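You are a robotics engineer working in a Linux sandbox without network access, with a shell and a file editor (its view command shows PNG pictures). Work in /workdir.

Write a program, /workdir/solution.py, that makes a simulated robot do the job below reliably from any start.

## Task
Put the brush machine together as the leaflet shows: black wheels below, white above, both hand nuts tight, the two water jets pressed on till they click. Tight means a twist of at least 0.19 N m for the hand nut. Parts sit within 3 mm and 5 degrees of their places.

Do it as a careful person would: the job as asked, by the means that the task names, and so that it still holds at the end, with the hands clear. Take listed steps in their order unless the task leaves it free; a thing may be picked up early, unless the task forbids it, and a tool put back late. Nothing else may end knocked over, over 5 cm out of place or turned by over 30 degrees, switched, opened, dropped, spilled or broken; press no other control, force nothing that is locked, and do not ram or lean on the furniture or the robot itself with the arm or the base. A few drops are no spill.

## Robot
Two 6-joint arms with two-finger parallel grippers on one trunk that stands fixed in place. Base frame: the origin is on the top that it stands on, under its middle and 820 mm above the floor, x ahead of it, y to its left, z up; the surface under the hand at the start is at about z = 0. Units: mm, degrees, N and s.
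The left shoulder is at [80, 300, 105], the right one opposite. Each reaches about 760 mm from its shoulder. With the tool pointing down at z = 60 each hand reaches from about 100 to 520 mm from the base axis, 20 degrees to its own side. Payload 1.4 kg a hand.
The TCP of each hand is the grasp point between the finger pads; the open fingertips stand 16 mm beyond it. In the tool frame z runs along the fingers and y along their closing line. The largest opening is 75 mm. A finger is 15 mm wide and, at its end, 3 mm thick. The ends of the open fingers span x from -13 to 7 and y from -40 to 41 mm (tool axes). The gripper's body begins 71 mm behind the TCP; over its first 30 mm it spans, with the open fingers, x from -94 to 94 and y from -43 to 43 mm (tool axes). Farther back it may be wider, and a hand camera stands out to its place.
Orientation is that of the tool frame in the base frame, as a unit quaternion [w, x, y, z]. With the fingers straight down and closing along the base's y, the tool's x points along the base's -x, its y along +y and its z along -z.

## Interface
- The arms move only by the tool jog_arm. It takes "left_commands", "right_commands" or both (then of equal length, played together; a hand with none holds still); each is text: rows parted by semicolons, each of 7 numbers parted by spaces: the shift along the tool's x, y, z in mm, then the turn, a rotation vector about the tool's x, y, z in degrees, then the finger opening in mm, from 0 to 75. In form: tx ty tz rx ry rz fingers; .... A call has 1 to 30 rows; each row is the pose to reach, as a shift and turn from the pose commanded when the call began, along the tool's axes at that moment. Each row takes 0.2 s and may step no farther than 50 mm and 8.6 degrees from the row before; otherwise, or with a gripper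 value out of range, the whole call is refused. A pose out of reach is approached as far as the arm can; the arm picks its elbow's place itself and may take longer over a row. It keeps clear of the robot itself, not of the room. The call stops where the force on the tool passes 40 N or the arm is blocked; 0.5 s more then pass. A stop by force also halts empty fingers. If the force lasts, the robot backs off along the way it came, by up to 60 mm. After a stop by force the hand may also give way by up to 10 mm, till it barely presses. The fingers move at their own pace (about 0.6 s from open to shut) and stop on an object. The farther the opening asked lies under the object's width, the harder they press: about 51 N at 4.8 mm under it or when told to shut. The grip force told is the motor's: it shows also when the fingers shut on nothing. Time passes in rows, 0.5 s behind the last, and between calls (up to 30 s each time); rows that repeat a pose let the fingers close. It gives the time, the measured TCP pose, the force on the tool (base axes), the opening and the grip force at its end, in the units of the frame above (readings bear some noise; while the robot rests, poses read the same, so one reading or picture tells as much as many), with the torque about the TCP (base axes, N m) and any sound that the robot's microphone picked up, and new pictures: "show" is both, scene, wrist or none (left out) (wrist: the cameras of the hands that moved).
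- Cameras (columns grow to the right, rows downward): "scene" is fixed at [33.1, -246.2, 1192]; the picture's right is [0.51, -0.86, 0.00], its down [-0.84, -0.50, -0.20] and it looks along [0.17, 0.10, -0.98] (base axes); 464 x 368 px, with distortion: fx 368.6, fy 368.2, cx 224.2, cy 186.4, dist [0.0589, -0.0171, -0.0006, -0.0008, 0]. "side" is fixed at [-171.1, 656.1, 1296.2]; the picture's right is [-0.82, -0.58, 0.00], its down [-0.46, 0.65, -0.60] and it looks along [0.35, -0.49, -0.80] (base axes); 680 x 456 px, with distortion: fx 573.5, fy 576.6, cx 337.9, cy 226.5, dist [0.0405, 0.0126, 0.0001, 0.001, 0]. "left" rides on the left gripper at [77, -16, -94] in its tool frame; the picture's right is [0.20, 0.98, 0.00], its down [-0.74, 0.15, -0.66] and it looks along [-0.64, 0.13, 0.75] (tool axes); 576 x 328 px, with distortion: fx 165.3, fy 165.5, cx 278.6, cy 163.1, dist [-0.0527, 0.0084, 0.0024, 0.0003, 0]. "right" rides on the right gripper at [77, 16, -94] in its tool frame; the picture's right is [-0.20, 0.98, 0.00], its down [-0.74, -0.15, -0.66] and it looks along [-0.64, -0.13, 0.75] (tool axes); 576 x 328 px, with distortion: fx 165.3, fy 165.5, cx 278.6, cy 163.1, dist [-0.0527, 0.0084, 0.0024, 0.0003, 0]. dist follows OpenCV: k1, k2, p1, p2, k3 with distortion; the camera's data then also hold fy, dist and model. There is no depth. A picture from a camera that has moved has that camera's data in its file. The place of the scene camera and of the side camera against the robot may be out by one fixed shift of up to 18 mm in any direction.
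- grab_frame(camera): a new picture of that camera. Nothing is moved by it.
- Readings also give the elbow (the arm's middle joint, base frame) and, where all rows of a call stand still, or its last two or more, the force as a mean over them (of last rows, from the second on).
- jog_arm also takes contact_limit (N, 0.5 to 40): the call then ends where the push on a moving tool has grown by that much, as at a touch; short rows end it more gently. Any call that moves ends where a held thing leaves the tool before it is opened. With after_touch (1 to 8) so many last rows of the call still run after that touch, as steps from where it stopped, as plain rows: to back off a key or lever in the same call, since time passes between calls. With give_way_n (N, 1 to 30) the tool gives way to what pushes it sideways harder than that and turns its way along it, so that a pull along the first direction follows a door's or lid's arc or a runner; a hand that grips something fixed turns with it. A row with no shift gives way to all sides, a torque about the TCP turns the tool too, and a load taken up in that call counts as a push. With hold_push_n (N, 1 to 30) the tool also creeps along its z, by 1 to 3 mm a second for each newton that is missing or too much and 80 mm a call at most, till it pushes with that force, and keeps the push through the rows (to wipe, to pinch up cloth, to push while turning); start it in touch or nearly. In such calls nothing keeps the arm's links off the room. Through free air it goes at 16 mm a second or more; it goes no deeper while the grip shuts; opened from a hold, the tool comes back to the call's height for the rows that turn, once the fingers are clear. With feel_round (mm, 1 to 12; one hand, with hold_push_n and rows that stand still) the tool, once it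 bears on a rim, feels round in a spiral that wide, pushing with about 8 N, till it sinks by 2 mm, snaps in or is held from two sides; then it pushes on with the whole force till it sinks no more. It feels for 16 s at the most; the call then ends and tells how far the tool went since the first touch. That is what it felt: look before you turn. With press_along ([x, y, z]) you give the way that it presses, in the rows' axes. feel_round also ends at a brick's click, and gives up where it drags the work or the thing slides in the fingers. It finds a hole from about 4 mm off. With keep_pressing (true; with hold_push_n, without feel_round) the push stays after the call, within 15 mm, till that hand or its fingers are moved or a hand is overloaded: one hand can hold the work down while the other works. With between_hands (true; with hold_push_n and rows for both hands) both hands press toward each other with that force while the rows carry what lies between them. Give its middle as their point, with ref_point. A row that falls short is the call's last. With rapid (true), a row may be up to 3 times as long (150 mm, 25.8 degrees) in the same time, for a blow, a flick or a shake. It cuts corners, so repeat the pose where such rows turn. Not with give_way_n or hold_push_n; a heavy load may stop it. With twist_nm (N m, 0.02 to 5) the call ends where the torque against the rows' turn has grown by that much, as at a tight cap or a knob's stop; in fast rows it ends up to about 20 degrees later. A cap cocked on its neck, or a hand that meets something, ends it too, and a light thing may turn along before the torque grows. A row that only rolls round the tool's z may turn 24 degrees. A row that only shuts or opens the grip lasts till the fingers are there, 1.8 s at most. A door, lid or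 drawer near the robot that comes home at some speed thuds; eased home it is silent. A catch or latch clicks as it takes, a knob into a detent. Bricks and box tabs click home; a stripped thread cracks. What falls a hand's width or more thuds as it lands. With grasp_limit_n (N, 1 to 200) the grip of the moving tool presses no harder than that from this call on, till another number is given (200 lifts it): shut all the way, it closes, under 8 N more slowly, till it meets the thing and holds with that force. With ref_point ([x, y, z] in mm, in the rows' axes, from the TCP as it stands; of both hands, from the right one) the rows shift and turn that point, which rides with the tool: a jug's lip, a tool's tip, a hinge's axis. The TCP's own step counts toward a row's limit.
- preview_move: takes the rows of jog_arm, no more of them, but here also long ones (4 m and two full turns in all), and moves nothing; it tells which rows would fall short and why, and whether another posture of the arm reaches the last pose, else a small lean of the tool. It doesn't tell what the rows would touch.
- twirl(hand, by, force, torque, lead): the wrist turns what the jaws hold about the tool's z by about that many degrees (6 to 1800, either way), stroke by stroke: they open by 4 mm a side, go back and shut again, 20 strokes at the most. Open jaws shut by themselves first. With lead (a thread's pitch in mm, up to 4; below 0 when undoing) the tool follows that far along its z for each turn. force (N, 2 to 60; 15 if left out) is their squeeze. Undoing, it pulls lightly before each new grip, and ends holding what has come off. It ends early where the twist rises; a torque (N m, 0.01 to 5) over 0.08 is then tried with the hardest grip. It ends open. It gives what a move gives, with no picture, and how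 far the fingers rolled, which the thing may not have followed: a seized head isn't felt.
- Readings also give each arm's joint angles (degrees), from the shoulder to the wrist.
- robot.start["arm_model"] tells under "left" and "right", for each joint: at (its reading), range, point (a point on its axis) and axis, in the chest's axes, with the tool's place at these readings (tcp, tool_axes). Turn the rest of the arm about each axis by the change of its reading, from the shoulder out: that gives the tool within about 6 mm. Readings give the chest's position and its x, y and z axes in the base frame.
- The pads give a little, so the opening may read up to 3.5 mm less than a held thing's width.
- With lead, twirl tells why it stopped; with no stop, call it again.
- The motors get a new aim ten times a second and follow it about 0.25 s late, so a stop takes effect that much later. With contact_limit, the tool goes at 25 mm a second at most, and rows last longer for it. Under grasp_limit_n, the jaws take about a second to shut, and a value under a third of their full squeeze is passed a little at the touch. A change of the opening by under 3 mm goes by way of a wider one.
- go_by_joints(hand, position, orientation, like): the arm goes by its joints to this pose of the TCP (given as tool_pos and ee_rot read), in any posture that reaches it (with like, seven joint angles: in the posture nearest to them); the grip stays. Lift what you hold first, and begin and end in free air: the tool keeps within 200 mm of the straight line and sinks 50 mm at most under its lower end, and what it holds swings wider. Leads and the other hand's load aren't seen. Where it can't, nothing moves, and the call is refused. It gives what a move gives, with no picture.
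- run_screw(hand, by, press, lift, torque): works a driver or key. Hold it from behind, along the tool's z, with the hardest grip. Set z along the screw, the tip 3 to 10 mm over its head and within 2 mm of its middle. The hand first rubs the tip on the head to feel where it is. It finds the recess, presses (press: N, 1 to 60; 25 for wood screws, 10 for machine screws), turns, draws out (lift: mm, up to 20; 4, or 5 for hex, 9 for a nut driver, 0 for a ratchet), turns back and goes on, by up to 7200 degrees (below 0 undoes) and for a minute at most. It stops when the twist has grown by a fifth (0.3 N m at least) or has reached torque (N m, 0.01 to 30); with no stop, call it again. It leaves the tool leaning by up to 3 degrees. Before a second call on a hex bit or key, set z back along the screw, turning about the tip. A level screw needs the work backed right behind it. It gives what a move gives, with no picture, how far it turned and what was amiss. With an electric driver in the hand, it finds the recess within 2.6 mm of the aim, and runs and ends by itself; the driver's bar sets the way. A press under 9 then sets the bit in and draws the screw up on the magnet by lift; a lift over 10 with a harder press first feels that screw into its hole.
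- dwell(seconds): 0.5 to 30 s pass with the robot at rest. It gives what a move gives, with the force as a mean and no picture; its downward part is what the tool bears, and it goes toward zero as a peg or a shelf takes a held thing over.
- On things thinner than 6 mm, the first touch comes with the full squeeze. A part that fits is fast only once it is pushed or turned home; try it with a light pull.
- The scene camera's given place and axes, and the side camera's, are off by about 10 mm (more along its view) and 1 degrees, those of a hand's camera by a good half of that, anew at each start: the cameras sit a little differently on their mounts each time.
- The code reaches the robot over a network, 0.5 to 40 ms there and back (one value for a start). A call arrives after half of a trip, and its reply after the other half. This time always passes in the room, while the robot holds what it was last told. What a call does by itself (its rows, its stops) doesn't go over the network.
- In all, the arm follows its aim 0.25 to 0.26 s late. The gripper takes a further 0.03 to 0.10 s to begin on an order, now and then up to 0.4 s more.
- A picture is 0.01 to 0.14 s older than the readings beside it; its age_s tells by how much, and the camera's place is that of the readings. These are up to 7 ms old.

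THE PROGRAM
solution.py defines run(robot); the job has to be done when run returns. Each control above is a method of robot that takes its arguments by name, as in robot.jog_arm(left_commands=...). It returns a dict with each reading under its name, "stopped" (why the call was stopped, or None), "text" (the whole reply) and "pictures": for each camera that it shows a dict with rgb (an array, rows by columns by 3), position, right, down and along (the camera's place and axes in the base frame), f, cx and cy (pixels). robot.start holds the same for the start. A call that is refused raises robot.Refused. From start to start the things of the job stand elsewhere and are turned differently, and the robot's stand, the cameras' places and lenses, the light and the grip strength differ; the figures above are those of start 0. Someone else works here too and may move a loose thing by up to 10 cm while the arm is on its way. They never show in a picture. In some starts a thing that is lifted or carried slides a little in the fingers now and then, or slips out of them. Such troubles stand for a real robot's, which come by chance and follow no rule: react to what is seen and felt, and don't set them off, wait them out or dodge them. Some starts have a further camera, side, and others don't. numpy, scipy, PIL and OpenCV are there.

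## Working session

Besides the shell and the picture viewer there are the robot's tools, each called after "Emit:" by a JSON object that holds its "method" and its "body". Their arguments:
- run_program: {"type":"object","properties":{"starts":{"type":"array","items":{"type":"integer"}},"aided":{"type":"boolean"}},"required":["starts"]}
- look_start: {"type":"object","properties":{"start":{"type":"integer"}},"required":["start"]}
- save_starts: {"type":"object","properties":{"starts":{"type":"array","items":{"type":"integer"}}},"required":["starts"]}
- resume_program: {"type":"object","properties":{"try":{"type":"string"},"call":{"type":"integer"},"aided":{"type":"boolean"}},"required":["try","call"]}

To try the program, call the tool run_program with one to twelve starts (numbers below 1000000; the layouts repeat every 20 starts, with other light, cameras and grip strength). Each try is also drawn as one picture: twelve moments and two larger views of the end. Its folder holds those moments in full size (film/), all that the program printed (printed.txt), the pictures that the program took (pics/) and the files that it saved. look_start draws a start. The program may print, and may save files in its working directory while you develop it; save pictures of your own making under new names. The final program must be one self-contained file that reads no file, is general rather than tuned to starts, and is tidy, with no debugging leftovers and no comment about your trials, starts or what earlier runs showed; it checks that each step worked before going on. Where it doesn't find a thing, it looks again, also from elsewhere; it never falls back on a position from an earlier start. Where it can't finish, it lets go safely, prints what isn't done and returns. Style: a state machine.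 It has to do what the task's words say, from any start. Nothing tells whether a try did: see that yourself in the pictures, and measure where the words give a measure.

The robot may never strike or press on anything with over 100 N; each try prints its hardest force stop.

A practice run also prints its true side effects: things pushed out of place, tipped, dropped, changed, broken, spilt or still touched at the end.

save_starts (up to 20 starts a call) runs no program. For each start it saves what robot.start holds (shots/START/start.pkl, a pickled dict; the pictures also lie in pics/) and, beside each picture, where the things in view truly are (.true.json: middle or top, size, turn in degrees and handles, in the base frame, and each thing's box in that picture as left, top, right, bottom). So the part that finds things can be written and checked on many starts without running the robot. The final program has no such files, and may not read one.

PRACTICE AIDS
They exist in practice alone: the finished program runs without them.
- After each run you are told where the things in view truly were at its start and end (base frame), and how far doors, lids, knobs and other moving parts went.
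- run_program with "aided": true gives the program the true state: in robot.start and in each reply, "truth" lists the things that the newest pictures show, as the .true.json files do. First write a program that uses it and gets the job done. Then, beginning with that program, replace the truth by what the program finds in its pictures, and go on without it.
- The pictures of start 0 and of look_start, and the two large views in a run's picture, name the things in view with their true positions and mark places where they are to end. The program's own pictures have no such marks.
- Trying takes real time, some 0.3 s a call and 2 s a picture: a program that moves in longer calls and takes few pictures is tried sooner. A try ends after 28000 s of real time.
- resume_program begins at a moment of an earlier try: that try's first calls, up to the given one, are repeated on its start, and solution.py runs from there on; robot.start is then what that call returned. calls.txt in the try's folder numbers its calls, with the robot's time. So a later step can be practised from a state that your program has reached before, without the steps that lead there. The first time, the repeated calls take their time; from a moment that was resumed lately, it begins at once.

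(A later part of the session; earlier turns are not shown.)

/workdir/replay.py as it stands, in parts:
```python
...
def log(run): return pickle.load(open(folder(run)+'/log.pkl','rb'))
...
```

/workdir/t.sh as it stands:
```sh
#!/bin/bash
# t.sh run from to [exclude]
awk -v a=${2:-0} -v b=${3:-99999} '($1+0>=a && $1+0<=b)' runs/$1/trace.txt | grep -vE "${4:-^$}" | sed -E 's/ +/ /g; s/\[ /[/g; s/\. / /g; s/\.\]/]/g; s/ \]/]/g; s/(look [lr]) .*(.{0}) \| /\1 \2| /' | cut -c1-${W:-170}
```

Emit:
{"method": "run_program", "body": {"starts": [82,65,74,67,68,81,63,64,69,70,60,94], "aided": true}}

```text
start 82: the program ran to its end; ended at 1923 s after 902 calls; force stops 0; side effects: none; picture: runs/012_start82/film.png
truly, at the start (base frame, mm): brush machine base middle [354.0, -166.0, 113.0], turned -90.0 degrees; splash pan middle [449.0, 336.0, 21.0], turned -89.0 degrees; sole brush middle [424.0, -361.0, 30.0], turned -90.0 degrees; splash guard middle [519.0, -466.0, 70.0], turned -90.0 degrees; black brush wheel middle [334.0, 399.0, 29.0], turned -89.0 degrees; spacer ring middle [250.0, 397.0, 19.0], turned -89.0 degrees; white brush wheel middle [429.0, -449.0, 29.0], turned -90.0 degrees; clamp disc middle [331.0, -376.0, 17.0], turned -90.0 degrees; black brush wheel middle [337.0, 279.0, 29.0], turned -89.0 degrees; spacer ring middle [252.0, 327.0, 19.0], turned -89.0 degrees; white brush wheel middle [429.0, -554.0, 29.0], turned -90.0 degrees; clamp disc middle [331.0, -456.0, 17.0], turned -90.0 degrees; hand nut middle [267.0, -476.0, 23.0], turned -90.0 degrees; water jet middle [253.0, 262.0, 27.0], turned -89.0 degrees; hand nut middle [267.0, -556.0, 23.0], turned -90.0 degrees; water jet middle [254.0, 207.0, 27.0],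 turned -89.0 degrees
truly, at the end (base frame, mm): brush machine base middle [354.0, -166.0, 113.0], turned -90.0 degrees; splash pan middle [355.0, -167.0, 91.0], turned 90.0 degrees; sole brush middle [355.0, -167.0, 103.0], turned -90.0 degrees; splash guard middle [428.0, -166.0, 140.0], turned 90.0 degrees; black brush wheel middle [355.0, -91.0, 119.0], turned -159.0 degrees; spacer ring middle [355.0, -91.0, 143.0], turned -111.0 degrees; white brush wheel middle [354.0, -241.0, 167.0], turned -56.0 degrees; clamp disc middle [354.0, -241.0, 188.0], turned -81.0 degrees; black brush wheel middle [354.0, -241.0, 119.0], turned 180.0 degrees; spacer ring middle [354.0, -241.0, 143.0], turned 132.0 degrees; white brush wheel middle [355.0, -91.0, 167.0], turned -21.0 degrees; clamp disc middle [354.0, -91.0, 188.0], turned -39.0 degrees; hand nut middle [354.0, -241.0, 205.0], turned -21.0 degrees; water jet middle [278.0, -198.0, 105.0], turned -99.0 degrees; hand nut middle [354.0, -91.0, 205.0], turned -1.0 degrees; water jet middle [278.0, -134.0, 105.0], turned -129.0 degrees
37 67 locate: the machine base is not in sight
902 1923 The brush machine is together.

start 65: the program ran to its end; ended at 1919 s after 898 calls; force stops 0; side effects: none; picture: runs/012_start65/film.png
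truly, at the start (base frame, mm): brush machine base middle [354.0, -166.0, 113.0], turned -90.0 degrees; splash pan middle [463.0, 325.0, 21.0], turned -88.0 degrees; sole brush middle [424.0, -361.0, 30.0], turned -90.0 degrees; splash guard middle [519.0, -466.0, 70.0], turned -90.0 degrees; black brush wheel middle [347.0, 385.0, 29.0], turned -88.0 degrees; spacer ring middle [263.0, 382.0, 19.0], turned -88.0 degrees; white brush wheel middle [429.0, -449.0, 29.0], turned -90.0 degrees; clamp disc middle [331.0, -376.0, 17.0], turned -90.0 degrees; black brush wheel middle [352.0, 265.0, 29.0], turned -88.0 degrees; spacer ring middle [266.0, 312.0, 19.0], turned -88.0 degrees; white brush wheel middle [429.0, -554.0, 29.0], turned -90.0 degrees; clamp disc middle [331.0, -456.0, 17.0], turned -90.0 degrees; hand nut middle [267.0, -476.0, 23.0], turned -90.0 degrees; water jet middle [269.0, 247.0, 27.0], turned -88.0 degrees; hand nut middle [267.0, -556.0, 23.0], turned -90.0 degrees; water jet middle [271.0, 192.0, 27.0], turned -88.0 degrees
truly, at the end (base frame, mm): brush machine base middle [354.0, -166.0, 113.0], turned -90.0 degrees; splash pan middle [355.0, -167.0, 91.0], turned 90.0 degrees; sole brush middle [356.0, -167.0, 103.0], turned -90.0 degrees; splash guard middle [429.0, -166.0, 140.0], turned 90.0 degrees; black brush wheel middle [355.0, -91.0, 119.0], turned -137.0 degrees; spacer ring middle [355.0, -92.0, 143.0], turned -108.0 degrees; white brush wheel middle [355.0, -241.0, 167.0], turned -56.0 degrees; clamp disc middle [355.0, -241.0, 188.0], turned -80.0 degrees; black brush wheel middle [355.0, -241.0, 119.0], turned -144.0 degrees; spacer ring middle [355.0, -241.0, 143.0], turned -168.0 degrees; white brush wheel middle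 [355.0, -91.0, 167.0], turned -24.0 degrees; clamp disc middle [355.0, -91.0, 188.0], turned -40.0 degrees; hand nut middle [354.0, -241.0, 205.0], turned -21.0 degrees; water jet middle [278.0, -198.0, 105.0], turned -97.0 degrees; hand nut middle [354.0, -91.0, 205.0], turned 4.0 degrees; water jet middle [278.0, -134.0, 105.0], turned -109.0 degrees
898 1919 The brush machine is together.

start 74: the program ran to its end; ended at 2222 s after 1055 calls; force stops 0; side effects: none; picture: runs/012_start74/film.png
truly, at the start (base frame, mm): brush machine base middle [354.0, -166.0, 113.0], turned -90.0 degrees; splash pan middle [440.0, 339.0, 21.0], turned -82.0 degrees; sole brush middle [424.0, -361.0, 30.0], turned -90.0 degrees; splash guard middle [519.0, -466.0, 70.0], turned -90.0 degrees; black brush wheel middle [319.0, 387.0, 29.0], turned -82.0 degrees; spacer ring middle [236.0, 375.0, 19.0], turned -82.0 degrees; white brush wheel middle [429.0, -449.0, 29.0], turned -90.0 degrees; clamp disc middle [331.0, -376.0, 17.0], turned -90.0 degrees; black brush wheel middle [336.0, 269.0, 29.0], turned -82.0 degrees; spacer ring middle [246.0, 306.0, 19.0], turned -82.0 degrees; white brush wheel middle [429.0, -554.0, 29.0], turned -90.0 degrees; clamp disc middle [331.0, -456.0, 17.0], turned -90.0 degrees; hand nut middle [267.0, -476.0, 23.0], turned -90.0 degrees; water jet middle [255.0, 242.0, 27.0], turned -82.0 degrees; hand nut middle [267.0, -556.0, 23.0], turned -90.0 degrees; water jet middle [263.0, 187.0, 27.0], turned -82.0 degrees
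truly, at the end (base frame, mm): brush machine base middle [354.0, -166.0, 113.0], turned -90.0 degrees; splash pan middle [354.0, -166.0, 91.0], turned 90.0 degrees; sole brush middle [354.0, -167.0, 103.0], turned -90.0 degrees; splash guard middle [428.0, -166.0, 140.0], turned 90.0 degrees; black brush wheel middle [354.0, -92.0, 119.0], turned 178.0 degrees; spacer ring middle [354.0, -91.0, 143.0], turned 139.0 degrees; white brush wheel middle [355.0, -241.0, 167.0], turned -52.0 degrees; clamp disc middle [355.0, -241.0, 188.0], turned -81.0 degrees; black brush wheel middle [355.0, -241.0, 119.0], turned 170.0 degrees; spacer ring middle [355.0, -241.0, 143.0], turned -142.0 degrees; white brush wheel middle [355.0, -91.0, 167.0], turned -26.0 degrees; clamp disc middle [355.0, -91.0, 188.0], turned -40.0 degrees; hand nut middle [354.0, -241.0, 205.0], turned -20.0 degrees; water jet middle [278.0, -198.0, 105.0], turned -120.0 degrees; hand nut middle [355.0, -91.0, 205.0], turned 9.0 degrees; water jet middle [278.0, -134.0, 105.0], turned -103.0 degrees
177 366 pick: the water jet is not where it was
875 1943 lower: the splash guard has missed its guide
912 2001 lower: the splash guard has missed its guide
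959 2077 lower: the splash guard has missed its guide
993 2125 lower: the splash guard has missed its guide
1026 2173 lower: the splash guard has missed its guide
1055 2222 The brush machine is together.

start 67: the simulator could not run this start; take another

start 68: the program ran to its end; ended at 1854 s after 852 calls; force stops 0; side effects: none; picture: runs/012_start68/film.png
truly, at the start (base frame, mm): brush machine base middle [354.0, -166.0, 113.0], turned -90.0 degrees; splash pan middle [480.0, 327.0, 21.0], turned -90.0 degrees; sole brush middle [424.0, -361.0, 30.0], turned -90.0 degrees; splash guard middle [519.0, -466.0, 70.0], turned -90.0 degrees; black brush wheel middle [368.0, 393.0, 29.0], turned -90.0 degrees; spacer ring middle [284.0, 393.0, 19.0], turned -90.0 degrees; white brush wheel middle [429.0, -449.0, 29.0], turned -90.0 degrees; clamp disc middle [331.0, -376.0, 17.0], turned -90.0 degrees; black brush wheel middle [367.0, 273.0, 29.0], turned -90.0 degrees; spacer ring middle [283.0, 323.0, 19.0], turned -90.0 degrees; white brush wheel middle [429.0, -554.0, 29.0], turned -90.0 degrees; clamp disc middle [331.0, -456.0, 17.0], turned -90.0 degrees; hand nut middle [267.0, -476.0, 23.0], turned -90.0 degrees; water jet middle [283.0, 258.0, 27.0], turned -90.0 degrees; hand nut middle [267.0, -556.0, 23.0], turned -90.0 degrees; water jet middle [283.0, 203.0, 27.0], turned -90.0 degrees
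truly, at the end (base frame, mm): brush machine base middle [354.0, -166.0, 113.0], turned -90.0 degrees; splash pan middle [354.0, -166.0, 91.0], turned 90.0 degrees; sole brush middle [355.0, -166.0, 103.0], turned -90.0 degrees; splash guard middle [427.0, -167.0, 140.0], turned 90.0 degrees; black brush wheel middle [354.0, -92.0, 119.0], turned -164.0 degrees; spacer ring middle [354.0, -92.0, 143.0], turned 144.0 degrees; white brush wheel middle [354.0, -241.0, 167.0], turned -51.0 degrees; clamp disc middle [354.0, -241.0, 188.0], turned -80.0 degrees; black brush wheel middle [354.0, -241.0, 119.0], turned 160.0 degrees; spacer ring middle [354.0, -241.0, 143.0], turned 162.0 degrees; white brush wheel middle [354.0, -92.0, 167.0], turned -21.0 degrees; clamp disc middle [354.0, -91.0, 188.0], turned -40.0 degrees; hand nut middle [354.0, -241.0, 205.0], turned -20.0 degrees; water jet middle [278.0, -198.0, 105.0], turned 171.0 degrees; hand nut middle [354.0, -91.0, 205.0], turned 9.0 degrees; water jet middle [278.0, -134.0, 105.0], turned -111.0 degrees
169 346 pick: the water jet is not where it was
852 1854 The brush machine is together.

start 81: the program ran to its end; ended at 1915 s after 883 calls; force stops 0; side effects: none; picture: runs/012_start81/film.png
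truly, at the start (base frame, mm): brush machine base middle [354.0, -167.0, 113.0], turned -90.0 degrees; splash pan middle [470.0, 346.0, 21.0], turned -87.0 degrees; sole brush middle [424.0, -362.0, 30.0], turned -90.0 degrees; splash guard middle [519.0, -467.0, 70.0], turned -90.0 degrees; black brush wheel middle [353.0, 405.0, 29.0], turned -87.0 degrees; spacer ring middle [270.0, 400.0, 19.0], turned -87.0 degrees; white brush wheel middle [429.0, -450.0, 29.0], turned -90.0 degrees; clamp disc middle [331.0, -377.0, 17.0], turned -90.0 degrees; black brush wheel middle [360.0, 285.0, 29.0], turned -87.0 degrees; spacer ring middle [273.0, 330.0, 19.0], turned -87.0 degrees; white brush wheel middle [429.0, -555.0, 29.0], turned -90.0 degrees; clamp disc middle [331.0, -457.0, 17.0], turned -90.0 degrees; hand nut middle [267.0, -477.0, 23.0], turned -90.0 degrees; water jet middle [277.0, 265.0, 27.0], turned -87.0 degrees; hand nut middle [267.0, -557.0, 23.0], turned -90.0 degrees; water jet middle [280.0, 210.0, 27.0], turned -87.0 degrees
truly, at the end (base frame, mm): brush machine base middle [354.0, -167.0, 113.0], turned -90.0 degrees; splash pan middle [355.0, -166.0, 91.0], turned 90.0 degrees; sole brush middle [355.0, -166.0, 103.0], turned -90.0 degrees; splash guard middle [428.0, -166.0, 140.0], turned 90.0 degrees; black brush wheel middle [354.0, -92.0, 119.0], turned -156.0 degrees; spacer ring middle [355.0, -92.0, 143.0], turned 146.0 degrees; white brush wheel middle [354.0, -91.0, 167.0], turned -38.0 degrees; clamp disc middle [354.0, -242.0, 188.0], turned -80.0 degrees; black brush wheel middle [354.0, -241.0, 119.0], turned -145.0 degrees; spacer ring middle [354.0, -242.0, 143.0], turned -177.0 degrees; white brush wheel middle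 [354.0, -242.0, 167.0], turned -50.0 degrees; clamp disc middle [354.0, -92.0, 188.0], turned -40.0 degrees; hand nut middle [354.0, -242.0, 205.0], turned -16.0 degrees; water jet middle [278.0, -198.0, 105.0], turned 174.0 degrees; hand nut middle [354.0, -92.0, 205.0], turned 9.0 degrees; water jet middle [278.0, -134.0, 105.0], turned -136.0 degrees
201 432 pick: the black wheel is not where it was
883 1915 The brush machine is together.

start 63: the program ran to its end; ended at 1864 s after 882 calls; force stops 0; side effects: none; picture: runs/012_start63/film.png
truly, at the start (base frame, mm): brush machine base middle [354.0, -166.0, 113.0], turned -90.0 degrees; splash pan middle [430.0, 329.0, 21.0], turned -86.0 degrees; sole brush middle [424.0, -361.0, 30.0], turned -90.0 degrees; splash guard middle [519.0, -466.0, 70.0], turned -90.0 degrees; black brush wheel middle [313.0, 386.0, 29.0], turned -86.0 degrees; spacer ring middle [229.0, 380.0, 19.0], turned -86.0 degrees; white brush wheel middle [429.0, -449.0, 29.0], turned -90.0 degrees; clamp disc middle [331.0, -376.0, 17.0], turned -90.0 degrees; black brush wheel middle [321.0, 266.0, 29.0], turned -86.0 degrees; spacer ring middle [234.0, 310.0, 19.0], turned -86.0 degrees; white brush wheel middle [429.0, -554.0, 29.0], turned -90.0 degrees; clamp disc middle [331.0, -456.0, 17.0], turned -90.0 degrees; hand nut middle [267.0, -476.0, 23.0], turned -90.0 degrees; water jet middle [238.0, 245.0, 27.0], turned -86.0 degrees; hand nut middle [267.0, -556.0, 23.0], turned -90.0 degrees; water jet middle [242.0, 191.0, 27.0], turned -86.0 degrees
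truly, at the end (base frame, mm): brush machine base middle [354.0, -166.0, 113.0], turned -90.0 degrees; splash pan middle [355.0, -166.0, 91.0], turned 90.0 degrees; sole brush middle [356.0, -166.0, 103.0], turned -90.0 degrees; splash guard middle [428.0, -166.0, 140.0], turned 90.0 degrees; black brush wheel middle [355.0, -241.0, 119.0], turned 152.0 degrees; spacer ring middle [355.0, -92.0, 143.0], turned 133.0 degrees; white brush wheel middle [355.0, -241.0, 167.0], turned -52.0 degrees; clamp disc middle [355.0, -241.0, 188.0], turned -81.0 degrees; black brush wheel middle [355.0, -91.0, 119.0], turned -108.0 degrees; spacer ring middle [354.0, -241.0, 143.0], turned -145.0 degrees; white brush wheel middle [355.0, -91.0, 167.0], turned -31.0 degrees; clamp disc middle [355.0, -91.0, 188.0], turned -38.0 degrees; hand nut middle [354.0, -241.0, 205.0], turned -20.0 degrees; water jet middle [278.0, -198.0, 105.0], turned -147.0 degrees; hand nut middle [354.0, -91.0, 205.0], turned 5.0 degrees; water jet middle [278.0, -134.0, 105.0], turned -126.0 degrees
77 151 pick: the splash pan is not where it was
882 1864 The brush machine is together.

start 64: the program ran to its end; ended at 1897 s after 856 calls; force stops 0; side effects: none; picture: runs/012_start64/film.png
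truly, at the start (base frame, mm): brush machine base middle [354.0, -166.0, 113.0], turned -90.0 degrees; splash pan middle [443.0, 335.0, 21.0], turned -90.0 degrees; sole brush middle [424.0, -361.0, 30.0], turned -90.0 degrees; splash guard middle [519.0, -466.0, 70.0], turned -90.0 degrees; black brush wheel middle [331.0, 401.0, 29.0], turned -90.0 degrees; spacer ring middle [247.0, 401.0, 19.0], turned -90.0 degrees; white brush wheel middle [429.0, -449.0, 29.0], turned -90.0 degrees; clamp disc middle [331.0, -376.0, 17.0], turned -90.0 degrees; black brush wheel middle [330.0, 281.0, 29.0], turned -90.0 degrees; spacer ring middle [246.0, 331.0, 19.0], turned -90.0 degrees; white brush wheel middle [429.0, -554.0, 29.0], turned -90.0 degrees; clamp disc middle [331.0, -456.0, 17.0], turned -90.0 degrees; hand nut middle [267.0, -476.0, 23.0], turned -90.0 degrees; water jet middle [245.0, 266.0, 27.0], turned -90.0 degrees; hand nut middle [267.0, -556.0, 23.0], turned -90.0 degrees; water jet middle [245.0, 211.0, 27.0], turned -90.0 degrees
truly, at the end (base frame, mm): brush machine base middle [354.0, -166.0, 113.0], turned -90.0 degrees; splash pan middle [355.0, -166.0, 91.0], turned 90.0 degrees; sole brush middle [355.0, -166.0, 103.0], turned -90.0 degrees; splash guard middle [429.0, -166.0, 140.0], turned 90.0 degrees; black brush wheel middle [354.0, -92.0, 119.0], turned 170.0 degrees; spacer ring middle [354.0, -92.0, 143.0], turned -114.0 degrees; white brush wheel middle [355.0, -241.0, 167.0], turned -51.0 degrees; clamp disc middle [355.0, -241.0, 188.0], turned -80.0 degrees; black brush wheel middle [355.0, -241.0, 119.0], turned 178.0 degrees; spacer ring middle [355.0, -241.0, 143.0], turned -172.0 degrees; white brush wheel middle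 [355.0, -91.0, 167.0], turned -21.0 degrees; clamp disc middle [355.0, -92.0, 188.0], turned -39.0 degrees; hand nut middle [354.0, -241.0, 205.0], turned -16.0 degrees; water jet middle [278.0, -198.0, 105.0], turned 159.0 degrees; hand nut middle [355.0, -91.0, 205.0], turned 9.0 degrees; water jet middle [278.0, -134.0, 105.0], turned -131.0 degrees
87 174 bring: the right arm was stopped: stopped in row 12 (right hand): the held thing left the tool; the commanded pose is now the measured one
324 696 verify: the black wheel is not on its seat
856 1897 The brush machine is together.

start 69: the program ran to its end; ended at 1970 s after 902 calls; force stops 0; side effects: none; picture: runs/012_start69/film.png
truly, at the start (base frame, mm): brush machine base middle [354.0, -166.0, 113.0], turned -90.0 degrees; splash pan middle [439.0, 337.0, 21.0], turned -90.0 degrees; sole brush middle [424.0, -361.0, 30.0], turned -90.0 degrees; splash guard middle [519.0, -466.0, 70.0], turned -90.0 degrees; black brush wheel middle [326.0, 402.0, 29.0], turned -90.0 degrees; spacer ring middle [242.0, 401.0, 19.0], turned -90.0 degrees; white brush wheel middle [429.0, -449.0, 29.0], turned -90.0 degrees; clamp disc middle [331.0, -376.0, 17.0], turned -90.0 degrees; black brush wheel middle [326.0, 282.0, 29.0], turned -90.0 degrees; spacer ring middle [242.0, 331.0, 19.0], turned -90.0 degrees; white brush wheel middle [429.0, -554.0, 29.0], turned -90.0 degrees; clamp disc middle [331.0, -456.0, 17.0], turned -90.0 degrees; hand nut middle [267.0, -476.0, 23.0], turned -90.0 degrees; water jet middle [242.0, 266.0, 27.0], turned -90.0 degrees; hand nut middle [267.0, -556.0, 23.0], turned -90.0 degrees; water jet middle [242.0, 211.0, 27.0], turned -90.0 degrees
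truly, at the end (base frame, mm): brush machine base middle [354.0, -166.0, 113.0], turned -90.0 degrees; splash pan middle [353.0, -167.0, 91.0], turned 90.0 degrees; sole brush middle [353.0, -167.0, 103.0], turned -90.0 degrees; splash guard middle [428.0, -166.0, 140.0], turned 90.0 degrees; black brush wheel middle [354.0, -92.0, 119.0], turned -140.0 degrees; spacer ring middle [354.0, -92.0, 143.0], turned -111.0 degrees; white brush wheel middle [354.0, -241.0, 167.0], turned -51.0 degrees; clamp disc middle [354.0, -242.0, 188.0], turned -80.0 degrees; black brush wheel middle [354.0, -241.0, 119.0], turned 161.0 degrees; spacer ring middle [354.0, -241.0, 143.0], turned 95.0 degrees; white brush wheel middle [354.0, -91.0, 167.0], turned -29.0 degrees; clamp disc middle [354.0, -91.0, 188.0], turned -40.0 degrees; hand nut middle [354.0, -241.0, 205.0], turned -9.0 degrees; water jet middle [278.0, -198.0, 105.0], turned 160.0 degrees; hand nut middle [354.0, -91.0, 205.0], turned -1.0 degrees; water jet middle [278.0, -134.0, 105.0], turned -130.0 degrees
209 442 pick: the left arm was stopped: left hand out of reach, approached as far as the arm can
212 443 recover: the left arm was stopped: left hand out of reach, approached as far as the arm can
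411 889 bring: the right arm was stopped: stopped in row 8 (right hand): the held thing left the tool; the commanded pose is now the measured one
902 1970 The brush machine is together.

start 70: the program ran to its end; ended at 631 s after 288 calls; force stops 0; side effects: none; picture: runs/012_start70/film.png
truly, at the start (base frame, mm): brush machine base middle [354.0, -166.0, 113.0], turned -90.0 degrees; splash pan middle [473.0, 339.0, 21.0], turned -93.0 degrees; sole brush middle [424.0, -361.0, 30.0], turned -90.0 degrees; splash guard middle [519.0, -466.0, 70.0], turned -90.0 degrees; black brush wheel middle [364.0, 410.0, 29.0], turned -93.0 degrees; spacer ring middle [280.0, 415.0, 19.0], turned -93.0 degrees; white brush wheel middle [429.0, -449.0, 29.0], turned -90.0 degrees; clamp disc middle [331.0, -376.0, 17.0], turned -90.0 degrees; black brush wheel middle [357.0, 290.0, 29.0], turned -93.0 degrees; spacer ring middle [276.0, 345.0, 19.0], turned -93.0 degrees; white brush wheel middle [429.0, -554.0, 29.0], turned -90.0 degrees; clamp disc middle [331.0, -456.0, 17.0], turned -90.0 degrees; hand nut middle [267.0, -476.0, 23.0], turned -90.0 degrees; water jet middle [273.0, 280.0, 27.0], turned -93.0 degrees; hand nut middle [267.0, -556.0, 23.0], turned -90.0 degrees; water jet middle [270.0, 225.0, 27.0], turned -93.0 degrees
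truly, at the end (base frame, mm): brush machine base middle [354.0, -166.0, 113.0], turned -90.0 degrees; splash pan middle [415.0, -61.0, 122.0], turned 141.0 degrees; sole brush middle [424.0, -361.0, 30.0], turned -90.0 degrees; splash guard middle [519.0, -466.0, 70.0], turned -90.0 degrees; black brush wheel middle [364.0, 410.0, 29.0], turned -93.0 degrees; spacer ring middle [280.0, 415.0, 19.0], turned -93.0 degrees; white brush wheel middle [429.0, -449.0, 29.0], turned -90.0 degrees; clamp disc middle [331.0, -377.0, 17.0], turned -90.0 degrees; black brush wheel middle [357.0, 290.0, 29.0], turned -93.0 degrees; spacer ring middle [276.0, 345.0, 19.0], turned -93.0 degrees; white brush wheel middle [429.0, -554.0, 29.0], turned -90.0 degrees; clamp disc middle [331.0, -457.0, 17.0], turned -90.0 degrees; hand nut middle [267.0, -477.0, 23.0], turned -90.0 degrees; water jet middle [273.0, 280.0, 27.0], turned -93.0 degrees; hand nut middle [267.0, -557.0, 23.0], turned -90.0 degrees; water jet middle [270.0, 225.0, 27.0], turned -93.0 degrees
88 180 bring: the right arm was stopped: stopped in row 18 (right hand): the held thing left the tool; the commanded pose is now the measured one
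142 314 bring: the right arm was stopped: stopped in row 28 (right hand): the held thing left the tool; the commanded pose is now the measured one
216 471 search: the splash pan is nowhere to be seen
286 626 search: the splash pan is nowhere to be seen
288 631 Not done: splash pan, sole brush, water jet, water jet, black wheel, black wheel, spacer ring, spacer ring, white wheel, white wheel, clamp disc, clamp disc, hand nut, hand nut, splash guard

start 60: the program ran to its end; ended at 1864 s after 858 calls; force stops 0; side effects: none; picture: runs/012_start60/film.png
truly, at the start (base frame, mm): brush machine base middle [354.0, -166.0, 113.0], turned -90.0 degrees; splash pan middle [478.0, 343.0, 21.0], turned -89.0 degrees; sole brush middle [424.0, -361.0, 30.0], turned -90.0 degrees; splash guard middle [519.0, -466.0, 70.0], turned -90.0 degrees; black brush wheel middle [363.0, 406.0, 29.0], turned -89.0 degrees; spacer ring middle [280.0, 405.0, 19.0], turned -89.0 degrees; white brush wheel middle [429.0, -449.0, 29.0], turned -90.0 degrees; clamp disc middle [331.0, -376.0, 17.0], turned -90.0 degrees; black brush wheel middle [366.0, 286.0, 29.0], turned -89.0 degrees; spacer ring middle [281.0, 335.0, 19.0], turned -89.0 degrees; white brush wheel middle [429.0, -554.0, 29.0], turned -90.0 degrees; clamp disc middle [331.0, -456.0, 17.0], turned -90.0 degrees; hand nut middle [267.0, -476.0, 23.0], turned -90.0 degrees; water jet middle [282.0, 270.0, 27.0], turned -89.0 degrees; hand nut middle [267.0, -556.0, 23.0], turned -90.0 degrees; water jet middle [283.0, 215.0, 27.0], turned -89.0 degrees
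truly, at the end (base frame, mm): brush machine base middle [354.0, -166.0, 113.0], turned -90.0 degrees; splash pan middle [354.0, -167.0, 91.0], turned 90.0 degrees; sole brush middle [354.0, -167.0, 103.0], turned -90.0 degrees; splash guard middle [428.0, -167.0, 140.0], turned 90.0 degrees; black brush wheel middle [355.0, -92.0, 119.0], turned -159.0 degrees; spacer ring middle [355.0, -92.0, 143.0], turned -110.0 degrees; white brush wheel middle [355.0, -242.0, 167.0], turned -51.0 degrees; clamp disc middle [355.0, -241.0, 188.0], turned -80.0 degrees; black brush wheel middle [354.0, -241.0, 119.0], turned 179.0 degrees; spacer ring middle [354.0, -241.0, 143.0], turned -179.0 degrees; white brush wheel middle [354.0, -91.0, 167.0], turned -20.0 degrees; clamp disc middle [354.0, -92.0, 188.0], turned -40.0 degrees; hand nut middle [354.0, -241.0, 205.0], turned -14.0 degrees; water jet middle [278.0, -198.0, 105.0], turned -98.0 degrees; hand nut middle [354.0, -91.0, 205.0], turned 9.0 degrees; water jet middle [278.0, -134.0, 105.0], turned -173.0 degrees
153 321 pick: the water jet is not where it was
858 1864 The brush machine is together.

start 94: the program ran to its end; ended at 1878 s after 875 calls; force stops 0; side effects: none; picture: runs/012_start94/film.png
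truly, at the start (base frame, mm): brush machine base middle [354.0, -166.0, 113.0], turned -90.0 degrees; splash pan middle [440.0, 339.0, 21.0], turned -82.0 degrees; sole brush middle [424.0, -361.0, 30.0], turned -90.0 degrees; splash guard middle [519.0, -466.0, 70.0], turned -90.0 degrees; black brush wheel middle [319.0, 387.0, 29.0], turned -82.0 degrees; spacer ring middle [236.0, 375.0, 19.0], turned -82.0 degrees; white brush wheel middle [429.0, -449.0, 29.0], turned -90.0 degrees; clamp disc middle [331.0, -376.0, 17.0], turned -90.0 degrees; black brush wheel middle [336.0, 269.0, 29.0], turned -82.0 degrees; spacer ring middle [246.0, 306.0, 19.0], turned -82.0 degrees; white brush wheel middle [429.0, -554.0, 29.0], turned -90.0 degrees; clamp disc middle [331.0, -456.0, 17.0], turned -90.0 degrees; hand nut middle [267.0, -476.0, 23.0], turned -90.0 degrees; water jet middle [255.0, 242.0, 27.0], turned -82.0 degrees; hand nut middle [267.0, -556.0, 23.0], turned -90.0 degrees; water jet middle [263.0, 187.0, 27.0], turned -82.0 degrees
truly, at the end (base frame, mm): brush machine base middle [354.0, -166.0, 113.0], turned -90.0 degrees; splash pan middle [355.0, -166.0, 91.0], turned 90.0 degrees; sole brush middle [355.0, -166.0, 103.0], turned -90.0 degrees; splash guard middle [428.0, -166.0, 140.0], turned 90.0 degrees; black brush wheel middle [354.0, -92.0, 119.0], turned -176.0 degrees; spacer ring middle [354.0, -92.0, 143.0], turned 139.0 degrees; white brush wheel middle [354.0, -91.0, 167.0], turned -39.0 degrees; clamp disc middle [354.0, -241.0, 188.0], turned -80.0 degrees; black brush wheel middle [354.0, -241.0, 119.0], turned -143.0 degrees; spacer ring middle [354.0, -241.0, 143.0], turned -142.0 degrees; white brush wheel middle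 [354.0, -241.0, 167.0], turned -52.0 degrees; clamp disc middle [355.0, -91.0, 188.0], turned -39.0 degrees; hand nut middle [354.0, -241.0, 205.0], turned -20.0 degrees; water jet middle [278.0, -198.0, 105.0], turned -122.0 degrees; hand nut middle [354.0, -91.0, 205.0], turned 10.0 degrees; water jet middle [278.0, -134.0, 105.0], turned -122.0 degrees
211 435 pick: the left arm was stopped: stopped in row 6 (left hand): the held thing left the tool; the commanded pose is now the measured one
875 1878 The brush machine is together.
```

```bash
cd /workdir; W=190 ./t.sh 012_start70 66 150 '!! None|find '
```

```text
67 122 look l | splpan[0.5 0.1 -1] y-0.2 t1.1/1 macbas[-1.3 -3.1 -0.4] y-0.5
69 131 settle [-0.9 -0.1 -1.4 0.2 0.1 -0] droop [1.2 -2.3 -0.4 -1.4 1 -0.2]
71 134 fingers 67.0 F[0.2 0.4 0.6] w67.2
73 137 > choose
73 137 plan splpan right direct True at [226.5 52.6 -0] head 90 pitch 32 q [59 15 115 24 72 -30]
73 137 > pick
77 156 settle [-0.6 -0.7 -2.4 -0.5 0.2 0.1] droop [0.3 4.1 1.2 1 0.4 -0.4]
78 156 look r | splpan[-2.6 -3.3 -0.5] y0.1 macbas[-1.5 -2.4 -0.3] y-0.5
81 159 look r | macbas[-1.5 -2.3 -0.3] y-0.5
84 171 settle [0.2 0.9 1.3 0.2 -0.1 -0.1] droop [0.7 -2.7 0.7 0.2 0.8 0.1]
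85 173 fingers 0 F[0.8 0.7 -0.1] w50.1
86 173 look r | splpan[-1.7 -4 -0.7] y-0.2 macbas[-1.5 -2.2 -0.3] y-0.5
87 175 > bring
88 180 !! stopped in row 18 (right hand): the held thing left the tool; the commanded pose is now the measured one {'heard': 'thud'}
88 180 TROUBLE bring: the right arm was stopped: stopped in row 18 (right hand): the held thing left the tool; the commanded pose is now the measured one
88 180 > recover
90 182 fingers 67.0 F[0.9 0.6 0.8] w67.4
91 182 fingers 67.0 F[0.8 0.6 -0.1] w67.4
93 185 > choose
93 185 > search
95 189 look r | macbas[-2 -2 -0.1] y-0.4
97 193 look r | macbas[-2 -1.9 -0.1] y-0.4
99 197 look r | macbas[-2.1 -1.9 -0.1] y-0.4
101 201 look r | macbas[-2.1 -1.9 -0.1] y-0.4
103 205 look r | macbas[-2.1 -1.9 -0.1] y-0.4
103 205 look r | macbas[-2.1 -1.8 -0.1] y-0.4
103 205 > choose
103 205 plan splpan left direct False at [281.3 33.4 3.8] head -89 pitch 14 q [51 18 106 45 82 -39]
103 205 > pick
108 231 settle [0.6 -1.3 1.5 -0.2 -0.2 -0.1] droop [1.3 -2.4 1.1 0.2 0.7 -0.3]
109 231 look l | splpan[-0.6 -2 -1.9] y-1.0 t0.1/6 macbas[-2.1 -1.9 -0.1] y-0.4
112 234 look l | macbas[-2 -1.9 -0.1] y-0.4
115 246 settle [0.8 -0.1 2.1 0.1 -0.2 0.2] droop [0.9 -4.7 -5.1 7 2.8 0.5]
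116 247 fingers 0 F[0.8 -0.7 3.8] w50.5
117 247 look l | splpan[-1.1 -3.1 -1.6] y-0.8 t1.4/6 macbas[-2 -0.9 -0.1] y-0.4
118 249 > set_down
120 251 look l | splpan[-0.5 -3.8 -1.2] y-0.8 t1.2/5 macbas[-2 -0.9 -0.1] y-0.4
122 260 settle [0.2 0.3 -0.9 -0.1 0.3 0] droop [0.3 -4.1 0.3 -0.2 0.5 0.2]
124 264 fingers 67.0 F[-0.3 0 -0.2] w67.2
126 266 > choose
126 266 plan splpan right direct True at [225.9 54.2 0] head 90 pitch 32 q [59 15 115 24 72 -30]
126 266 > pick
131 289 settle [1.4 0.4 -0.9 -0.2 0 -0.1] droop [0.8 3.8 2 1 1.2 -0.8]
132 289 look r | splpan[-2.8 -2.7 -0.7] y-0.9 macbas[-1.8 -1 -0.1] y-0.4
135 292 look r | macbas[-1.8 -1 -0.1] y-0.4
138 304 settle [0.4 0.5 1.4 0.2 -0.1 0.1] droop [0.6 -4 2 1 0.4 0.5]
139 306 fingers 0 F[-0.8 0.2 0.4] w49.9
140 306 look r | splpan[-2.1 -2.8 -0.9] y-1.0 macbas[-1.8 -1 -0.1] y-0.4
141 308 > bring
142 314 !! stopped in row 28 (right hand): the held thing left the tool; the commanded pose is now the measured one {}
142 314 TROUBLE bring: the right arm was stopped: stopped in row 28 (right hand): the held thing left the tool; the commanded pose is now the measured one
142 314 > recover
144 316 fingers 67.0 F[-0.2 -0.5 -0.6] w67.2
145 317 fingers 67.0 F[-0.3 -1.6 -1.3] w67.2
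147 320 > choose
147 320 > search
149 322 look r | macbas[-1.8 -0.9 -0] y-0.4
```

View /workdir/runs/012_start70/film.png

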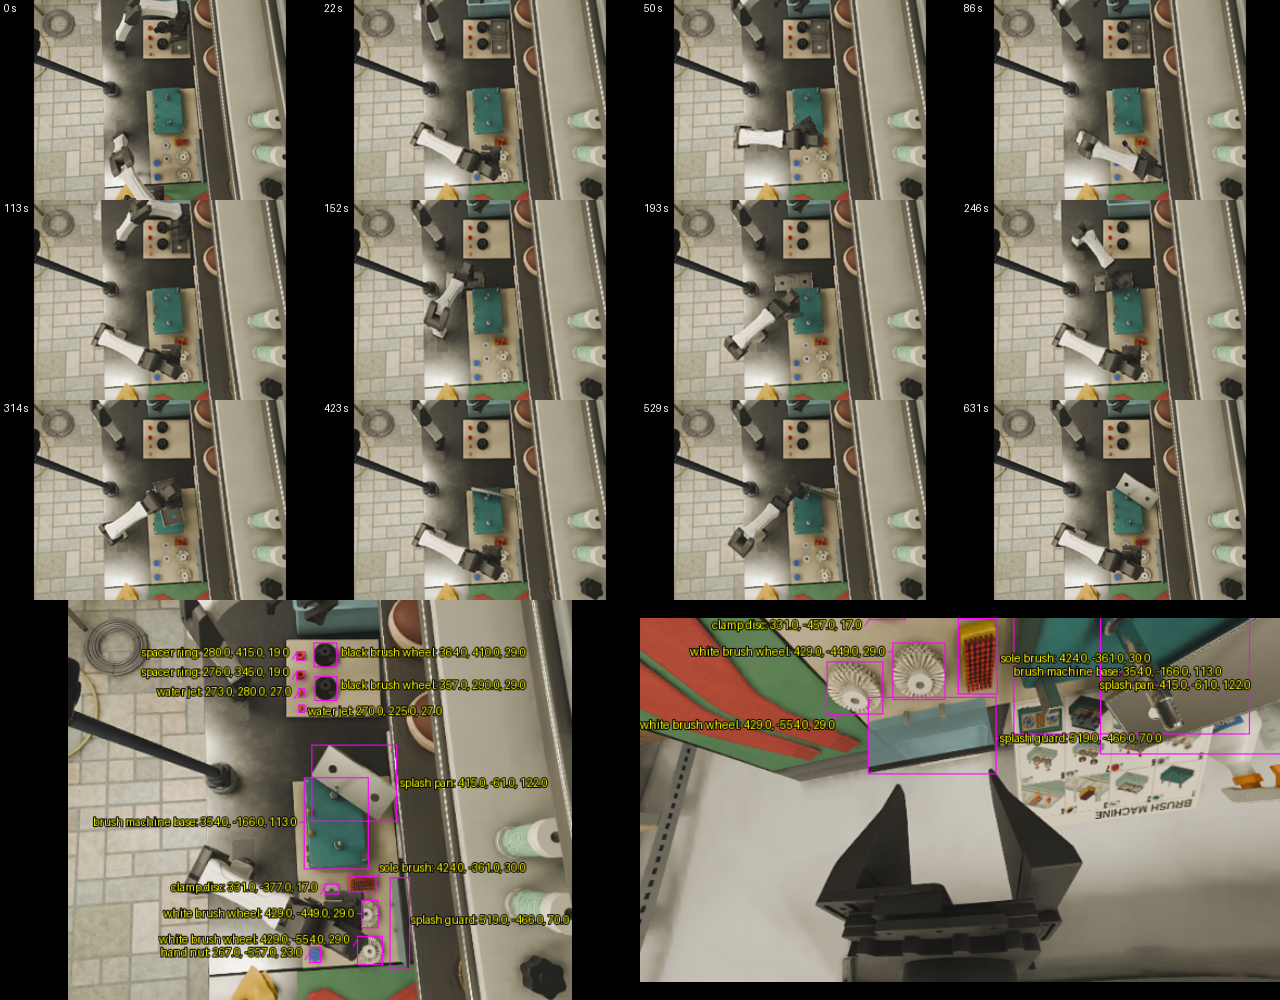

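```bash
cd /workdir && for f in runs/0*/trace.txt; do awk -v f=$(dirname $f | cut -c6-) '/ plan /{p=$4" "$5; for(i=1;i<=NF;i++) if($i=="pitch") p=p" p"$(i+1)} / > /{st=$4} /!! stopped.*left the tool/{print f,$1,$2,p,st,$7,($0~/thud/?"thud":"")} /TROUBLE.*has slipped/{print f,$1,$2,p,st,"SLIPPED"}' $f; done; cat calls.py
```

```text
008_start9 252 567 cladis right p32 lower 2 thud
008_start9 422 922 hannut right p36 screw 15 
009_start4 257 512 watjet left p28 press SLIPPED
010_start21 872 1925 splgua right p37 bring 1 
010_start23 400 839 whiwhe right p32 pick 6 
010_start29 366 771 whiwhe right p32 bring 10 
010_start34 87 176 splpan right p32 bring 9 
011_start48 89 184 splpan right p32 bring 10 
012_start64 87 174 splpan right p32 bring 12 
012_start69 411 889 whiwhe right p32 bring 8 
012_start70 88 180 splpan right p32 bring 18 thud
012_start70 142 314 splpan right p32 bring 28 
012_start94 211 435 blawhe left p44 pick 6 
import sys,numpy as np
from replay import log
np.set_printoptions(precision=1,suppress=True,linewidth=200)
L=log(sys.argv[1])['log']; a,b=int(sys.argv[2]),int(sys.argv[3]); h=sys.argv[4] if len(sys.argv)>4 else 'right'
for n in range(a,min(b,len(L))+1):
    nm,k,e=L[n-1]
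    rows=len(k.get(h+'_commands','').split(';'))
    o={x:v for x,v in k.items() if 'commands' not in x}
    print(n,nm,rows,o if nm!='go_by_joints' else '',*( [e['clock'],np.array(e[h+'_tool_pos']),'F',np.array(e[h+'_ft_force']),'T',e[h+'_wrist_torque'],'w',e[h+'_grip_width'],e[h+'_finger_force'],e['stopped']] if h+'_tool_pos' in e else []),*[ (t['name'][:8],t['centre'],t['yaw'],t['tilt']) for t in e.get('truth') or [] if len(sys.argv)>5 and sys.argv[5] in t['name']])
```

```bash
cd /workdir && cat > pd.py <<'EOF'
import sys,numpy as np,glob,re
from replay import log
from scipy.spatial.transform import Rotation as R
np.set_printoptions(precision=0,suppress=True,linewidth=200)
def P(e,h):
    w,x,y,z=e[h+'_ee_rot']; T=np.eye(4); T[:3,:3]=R.from_quat([x,y,z,w]).as_matrix(); T[:3,3]=e[h+'_tool_pos']; return T
def show(run,n,h='right'):
    L=log(run)['log']; nm,k,e=L[n-1]
    prev=next(x[2] for x in L[:n-1][::-1] if h+'_tool_pos' in x[2]); T0=P(prev,h)
    print(run,n,e['stopped'] and e['stopped'][:20],'end',np.array(e[h+'_tool_pos']),'F',np.array(e[h+'_ft_force']),'w',e[h+'_grip_width'],e[h+'_finger_force'],'prev w',prev[h+'_grip_width'],prev[h+'_finger_force'])
    out=[]
    for i,r in enumerate(k[h+'_commands'].split(';'),1):
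        r=np.array(r.split(),float); S=np.eye(4); S[:3,:3]=R.from_rotvec(r[3:6],degrees=True).as_matrix(); S[:3,3]=r[:3]; T=T0@S
        up=T[:3,:3]@T0[:3,:3].T@[0,0,1]
        out.append('%d%s t%.0f'%(i,T[:3,3],np.degrees(np.arccos(up[2]))))
    print('  ',' '.join(out[::2]))
for a in sys.argv[1:]:
    run,n=a.split(':'); show(run,int(n))
EOF
timeout 300 python3 pd.py 010_start34:87 011_start48:89 012_start64:87 012_start70:88 012_start70:142 012_start69:411 010_start29:366
```

```text
010_start34 87 stopped in row 9 (ri end [240.  69. 185.] F [2. 0. 2.] w 0.0 39.5 prev w 50.2 52.9
   1[227.  50.  63.] t0 3[234.  59. 101.] t1 5[237.  64. 139.] t3 7[238.  65. 178.] t4 9[236.  61. 216.] t6 11[231.  52. 252.] t7 13[235.  38. 264.] t6 15[257.  13. 257.] t3 17[282. -18. 257.] t2 19[303. -50. 257.] t3 21[321. -84. 258.] t4 23[ 336. -118.  260.] t5 25[ 347. -153.  262.] t6 27[ 359. -167.  259.] t5 29[ 358. -168.  245.] t5
011_start48 89 stopped in row 10 (r end [240.  65. 203.] F [0. 1. 2.] w 0.0 44.6 prev w 50.5 59.9
   1[229.  49.  60.] t1 3[236.  58.  98.] t2 5[239.  63. 136.] t3 7[240.  63. 175.] t4 9[238.  59. 213.] t6 11[234.  51. 249.] t7 13[238.  36. 261.] t6 15[260.  12. 254.] t3 17[285. -19. 254.] t2 19[307. -51. 254.] t3 21[325. -85. 254.] t4 23[ 340. -119.  256.] t5 25[ 352. -155.  259.] t5 27[ 364. -169.  255.] t5 29[ 363. -169.  240.] t5
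012_start64 87 stopped in row 12 (r end [237.  80. 208.] F [0. 1. 2.] w 0.0 40.3 prev w 50.0 53.5
   1[222.  57.  50.] t2 3[230.  66.  79.] t2 5[234.  73. 108.] t2 7[236.  77. 137.] t2 9[236.  78. 166.] t2 11[235.  76. 195.] t2 13[232.  70. 222.] t2 15[227.  62. 248.] t2 17[233.  49. 261.] t2 19[258.  27. 262.] t3 21[284.  -5. 263.] t4 23[308. -38. 264.] t4 25[327. -73. 265.] t4 27[ 343. -108.  267.] t3 29[ 356. -145.  269.] t3
012_start70 88 stopped in row 18 (r end [266.   9. 273.] F [-1. -2.  0.] w 0.0 43.7 prev w 50.1 58.0
   1[231.  49.  62.] t1 3[238.  58. 100.] t2 5[242.  63. 139.] t3 7[243.  64. 177.] t4 9[241.  60. 215.] t6 11[236.  52. 252.] t7 13[241.  37. 264.] t6 15[262.  12. 256.] t2 17[287. -19. 255.] t1 19[308. -52. 255.] t3 21[326. -85. 255.] t5 23[ 340. -120.  257.] t6 25[ 352. -155.  259.] t6 27[ 363. -170.  255.] t5 29[ 363. -170.  239.] t5
012_start70 142 stopped in row 28 (r end [ 355. -162.  271.] F [-4. -2. -7.] w 0.2 44.0 prev w 49.9 58.1
   1[234.  57.  61.] t1 3[241.  66.  99.] t2 5[245.  71. 138.] t3 7[245.  71. 177.] t4 9[243.  67. 215.] t6 11[239.  59. 251.] t7 13[243.  44. 262.] t6 15[265.  18. 256.] t2 17[290. -14. 254.] t2 19[311. -48. 254.] t3 21[328. -83. 255.] t5 23[ 342. -119.  257.] t6 25[ 352. -155.  259.] t6 27[ 363. -170.  255.] t5 29[ 363. -171.  239.] t5
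012_start69 411 stopped in row 8 (ri end [ 440. -571.  189.] F [ 2. -2.  1.] w 0.0 38.8 prev w 33.9 49.8
   1[ 425. -562.   85.] t2 3[ 434. -567.  119.] t0 5[ 439. -569.  154.] t1 7[ 440. -569.  188.] t2 9[ 438. -566.  222.] t4 11[ 432. -561.  254.] t5 13[ 437. -525.  269.] t5 15[ 456. -467.  270.] t4 17[ 467. -409.  270.] t4 19[ 469. -351.  271.] t3 21[ 463. -294.  273.] t3 23[ 450. -241.  274.] t3 25[ 429. -190.  275.] t3 27[ 402. -145.  277.] t3 29[ 369. -105.  278.] t4
010_start29 366 stopped in row 10 (r end [ 442. -572.  228.] F [ 1. -0.  1.] w 0.0 38.5 prev w 32.8 49.9
   1[ 432. -566.   86.] t1 3[ 440. -571.  119.] t0 5[ 444. -573.  153.] t1 7[ 445. -573.  187.] t3 9[ 443. -571.  221.] t4 11[ 438. -566.  253.] t5 13[ 442. -529.  268.] t5 15[ 461. -472.  269.] t4 17[ 471. -414.  270.] t4 19[ 473. -356.  271.] t3 21[ 467. -299.  273.] t3 23[ 453. -245.  274.] t3 25[ 432. -194.  276.] t3 27[ 405. -149.  277.] t3 29[ 372. -108.  278.] t3
```

```bash
cd /workdir && for f in runs/01[012]*/trace.txt; do echo -n "$(dirname $f | cut -c6-): "; awk '/ plan splpan right/{on=1} on&&/fingers 0 /{w=$NF} on&&/> bring/{b=1} b&&/ look r/{n++; if(n<=2){s=$0; sub(/.*\| /,"",s); sub(/macbas.*/,"",s); printf "%s %s | ", w, s} } /plan solbru/{exit}' $f; echo; done | sed -E 's/ +/ /g' | cut -c1-200
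```

```text
010_start20: w50.4 splpan[-5. 1.2 -0.3] y-0.1 | w50.4 splpan[-4.7 1.1 0.3] y0.2 | 
010_start21: w50.2 splpan[ 2.2 1.8 -0.1] y0.4 t2.9/2 | w50.2 splpan[ 2.7 1.7 -0.6] y0.3 t0.3/1 | 
010_start22: w50.2 splpan[22.3 0.4 -0.2] y0.2 | w50.2 splpan[21.8 1.4 -0.1] y0.3 | 
010_start23: w49.9 splpan[ 3.3 -1.1 -0. ] y0.3 | w49.9 splpan[ 3.3 -0.7 0.1] y0.5 | 
010_start24: w50.1 splpan[-5.1 -5. 0.2] y-0.5 | w50.1 splpan[-4.8 -4.3 0.9] y-0.4 | 
010_start25: w50.2 splpan[10.2 4.7 0.5] y0.6 | w50.2 splpan[10.2 5.4 0.1] y0.6 t0.2/1 | 
010_start27: 
010_start28: w50.1 splpan[ 1.7 -7.8 -0.1] y0.2 t0.6/1 | w50.1 splpan[ 2.2 -7.7 -0. ] y-0.5 | 
010_start29: w50.0 splpan[-5.1 -2. 0.4] y-0.9 | w50.0 splpan[-4.1 -1.8 -0.5] y-1.2 | 
010_start30: w50.1 splpan[ 3.3 -4.9 -0.3] y-0.7 | w50.1 splpan[ 3.5 -4.2 -0.5] y-0.0 | 
010_start34: w50.2 | w50.2 | 
010_start41: w50.1 splpan[4.3 2.1 0.7] y0.7 | w50.1 splpan[3.9 2. 0.7] y-0.0 t0.1/1 | 
011_start40: w50.2 splpan[-3.5 -2.6 0.5] y-0.4 | w50.2 splpan[-3.2 -1.9 -0.4] y-0.1 | 
011_start42: w49.8 splpan[-2.8 -4.7 -1.1] y-0.5 t0.7/1 | w49.8 splpan[-3. -4. -0.5] y-0.3 | 
011_start43: w50.0 splpan[-5.3 -1.4 0.1] y0.4 t0.2/1 | w50.0 splpan[-4.3 -1.7 0.8] y-0.0 t0.2/1 | 
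011_start44: w50.0 splpan[-2.3 -4. 0.4] y-0.4 | w50.0 splpan[-2.2 -3.3 -0.1] y-0.4 t0.2/1 | 
011_start45: w50.0 splpan[-2.2 -3.3 0.2] y-0.1 | w50.0 splpan[-1.8 -3.5 0. ] y-0.0 | 
011_start48: w50.5 | w50.5 | 
011_start49: w50.0 splpan[-2.8 -2.1 -0.6] y-0.0 | w50.0 splpan[-2.5 -2. -0.7] y-0.1 | 
011_start50: w50.2 splpan[-3.5 -1.7 -0. ] y-0.3 | w50.2 splpan[-3.5 -0.3 0.5] y-0.4 | 
011_start54: w49.9 splpan[-3.7 -0.8 -0.3] y-0.4 | w49.9 splpan[-3.5 -1.1 -0.7] y-0.5 | 
011_start61: w50.2 splpan[-4.3 -4.1 0.1] y0.9 | w50.2 splpan[-4. -4. -0.2] y1.0 | 
011_start62: w50.1 splpan[-3.8 -5.2 0.4] y-0.7 t0.6/1 | w50.1 splpan[-3.8 -4.2 -0. ] y-1.1 | 
012_start60: w50.2 splpan[-3.6 -3.8 -0.3] y-0.3 | w50.2 splpan[-3.3 -3.4 -0.1] y-0.2 | 
012_start63: w50.2 splpan[-2.4 -3.5 -0. ] y-0.4 | w50.2 splpan[-2.9 -3.2 -0.3] y-0.4 | 
012_start64: w50.0 | w50.0 | 
012_start65: w49.9 splpan[-2. -1.9 -0.3] y0.1 t1.7/1 | w49.9 splpan[-1.7 -1.5 -0.9] y0.0 | 
012_start68: w50.2 splpan[-2.4 -1.9 0.4] y-0.5 | w50.2 splpan[-2. -1.2 0.3] y-0.5 | 
012_start69: w50.1 splpan[-1.8 -3.4 -0.2] y-0.1 t0.9/1 | w50.1 splpan[-2. -3.1 -0. ] y-0.1 t0.3/1 | 
012_start70: w50.1 | w50.1 | 
012_start74: w50.2 splpan[-2.8 -1.7 -0.4] y-0.9 | w50.2 splpan[-3. -1. 0.2] y-0.8 | 
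012_start81: w50.2 splpan[-3.5 -3.5 -0.2] y0.1 | w50.2 splpan[-3.9 -3. 0.3] y0.2 | 
012_start82: w50.0 splpan[-3.2 -4.8 -0.7] y-0.3 t0.7/1 | w50.0 splpan[-2.5 -5. 0.3] y-0.6 | 
012_start94: w49.9 splpan[-3.7 -1.3 -0.5] y-0.7 | w49.9 splpan[-3.7 -1.7 -0.7] y-0.3 | 
```

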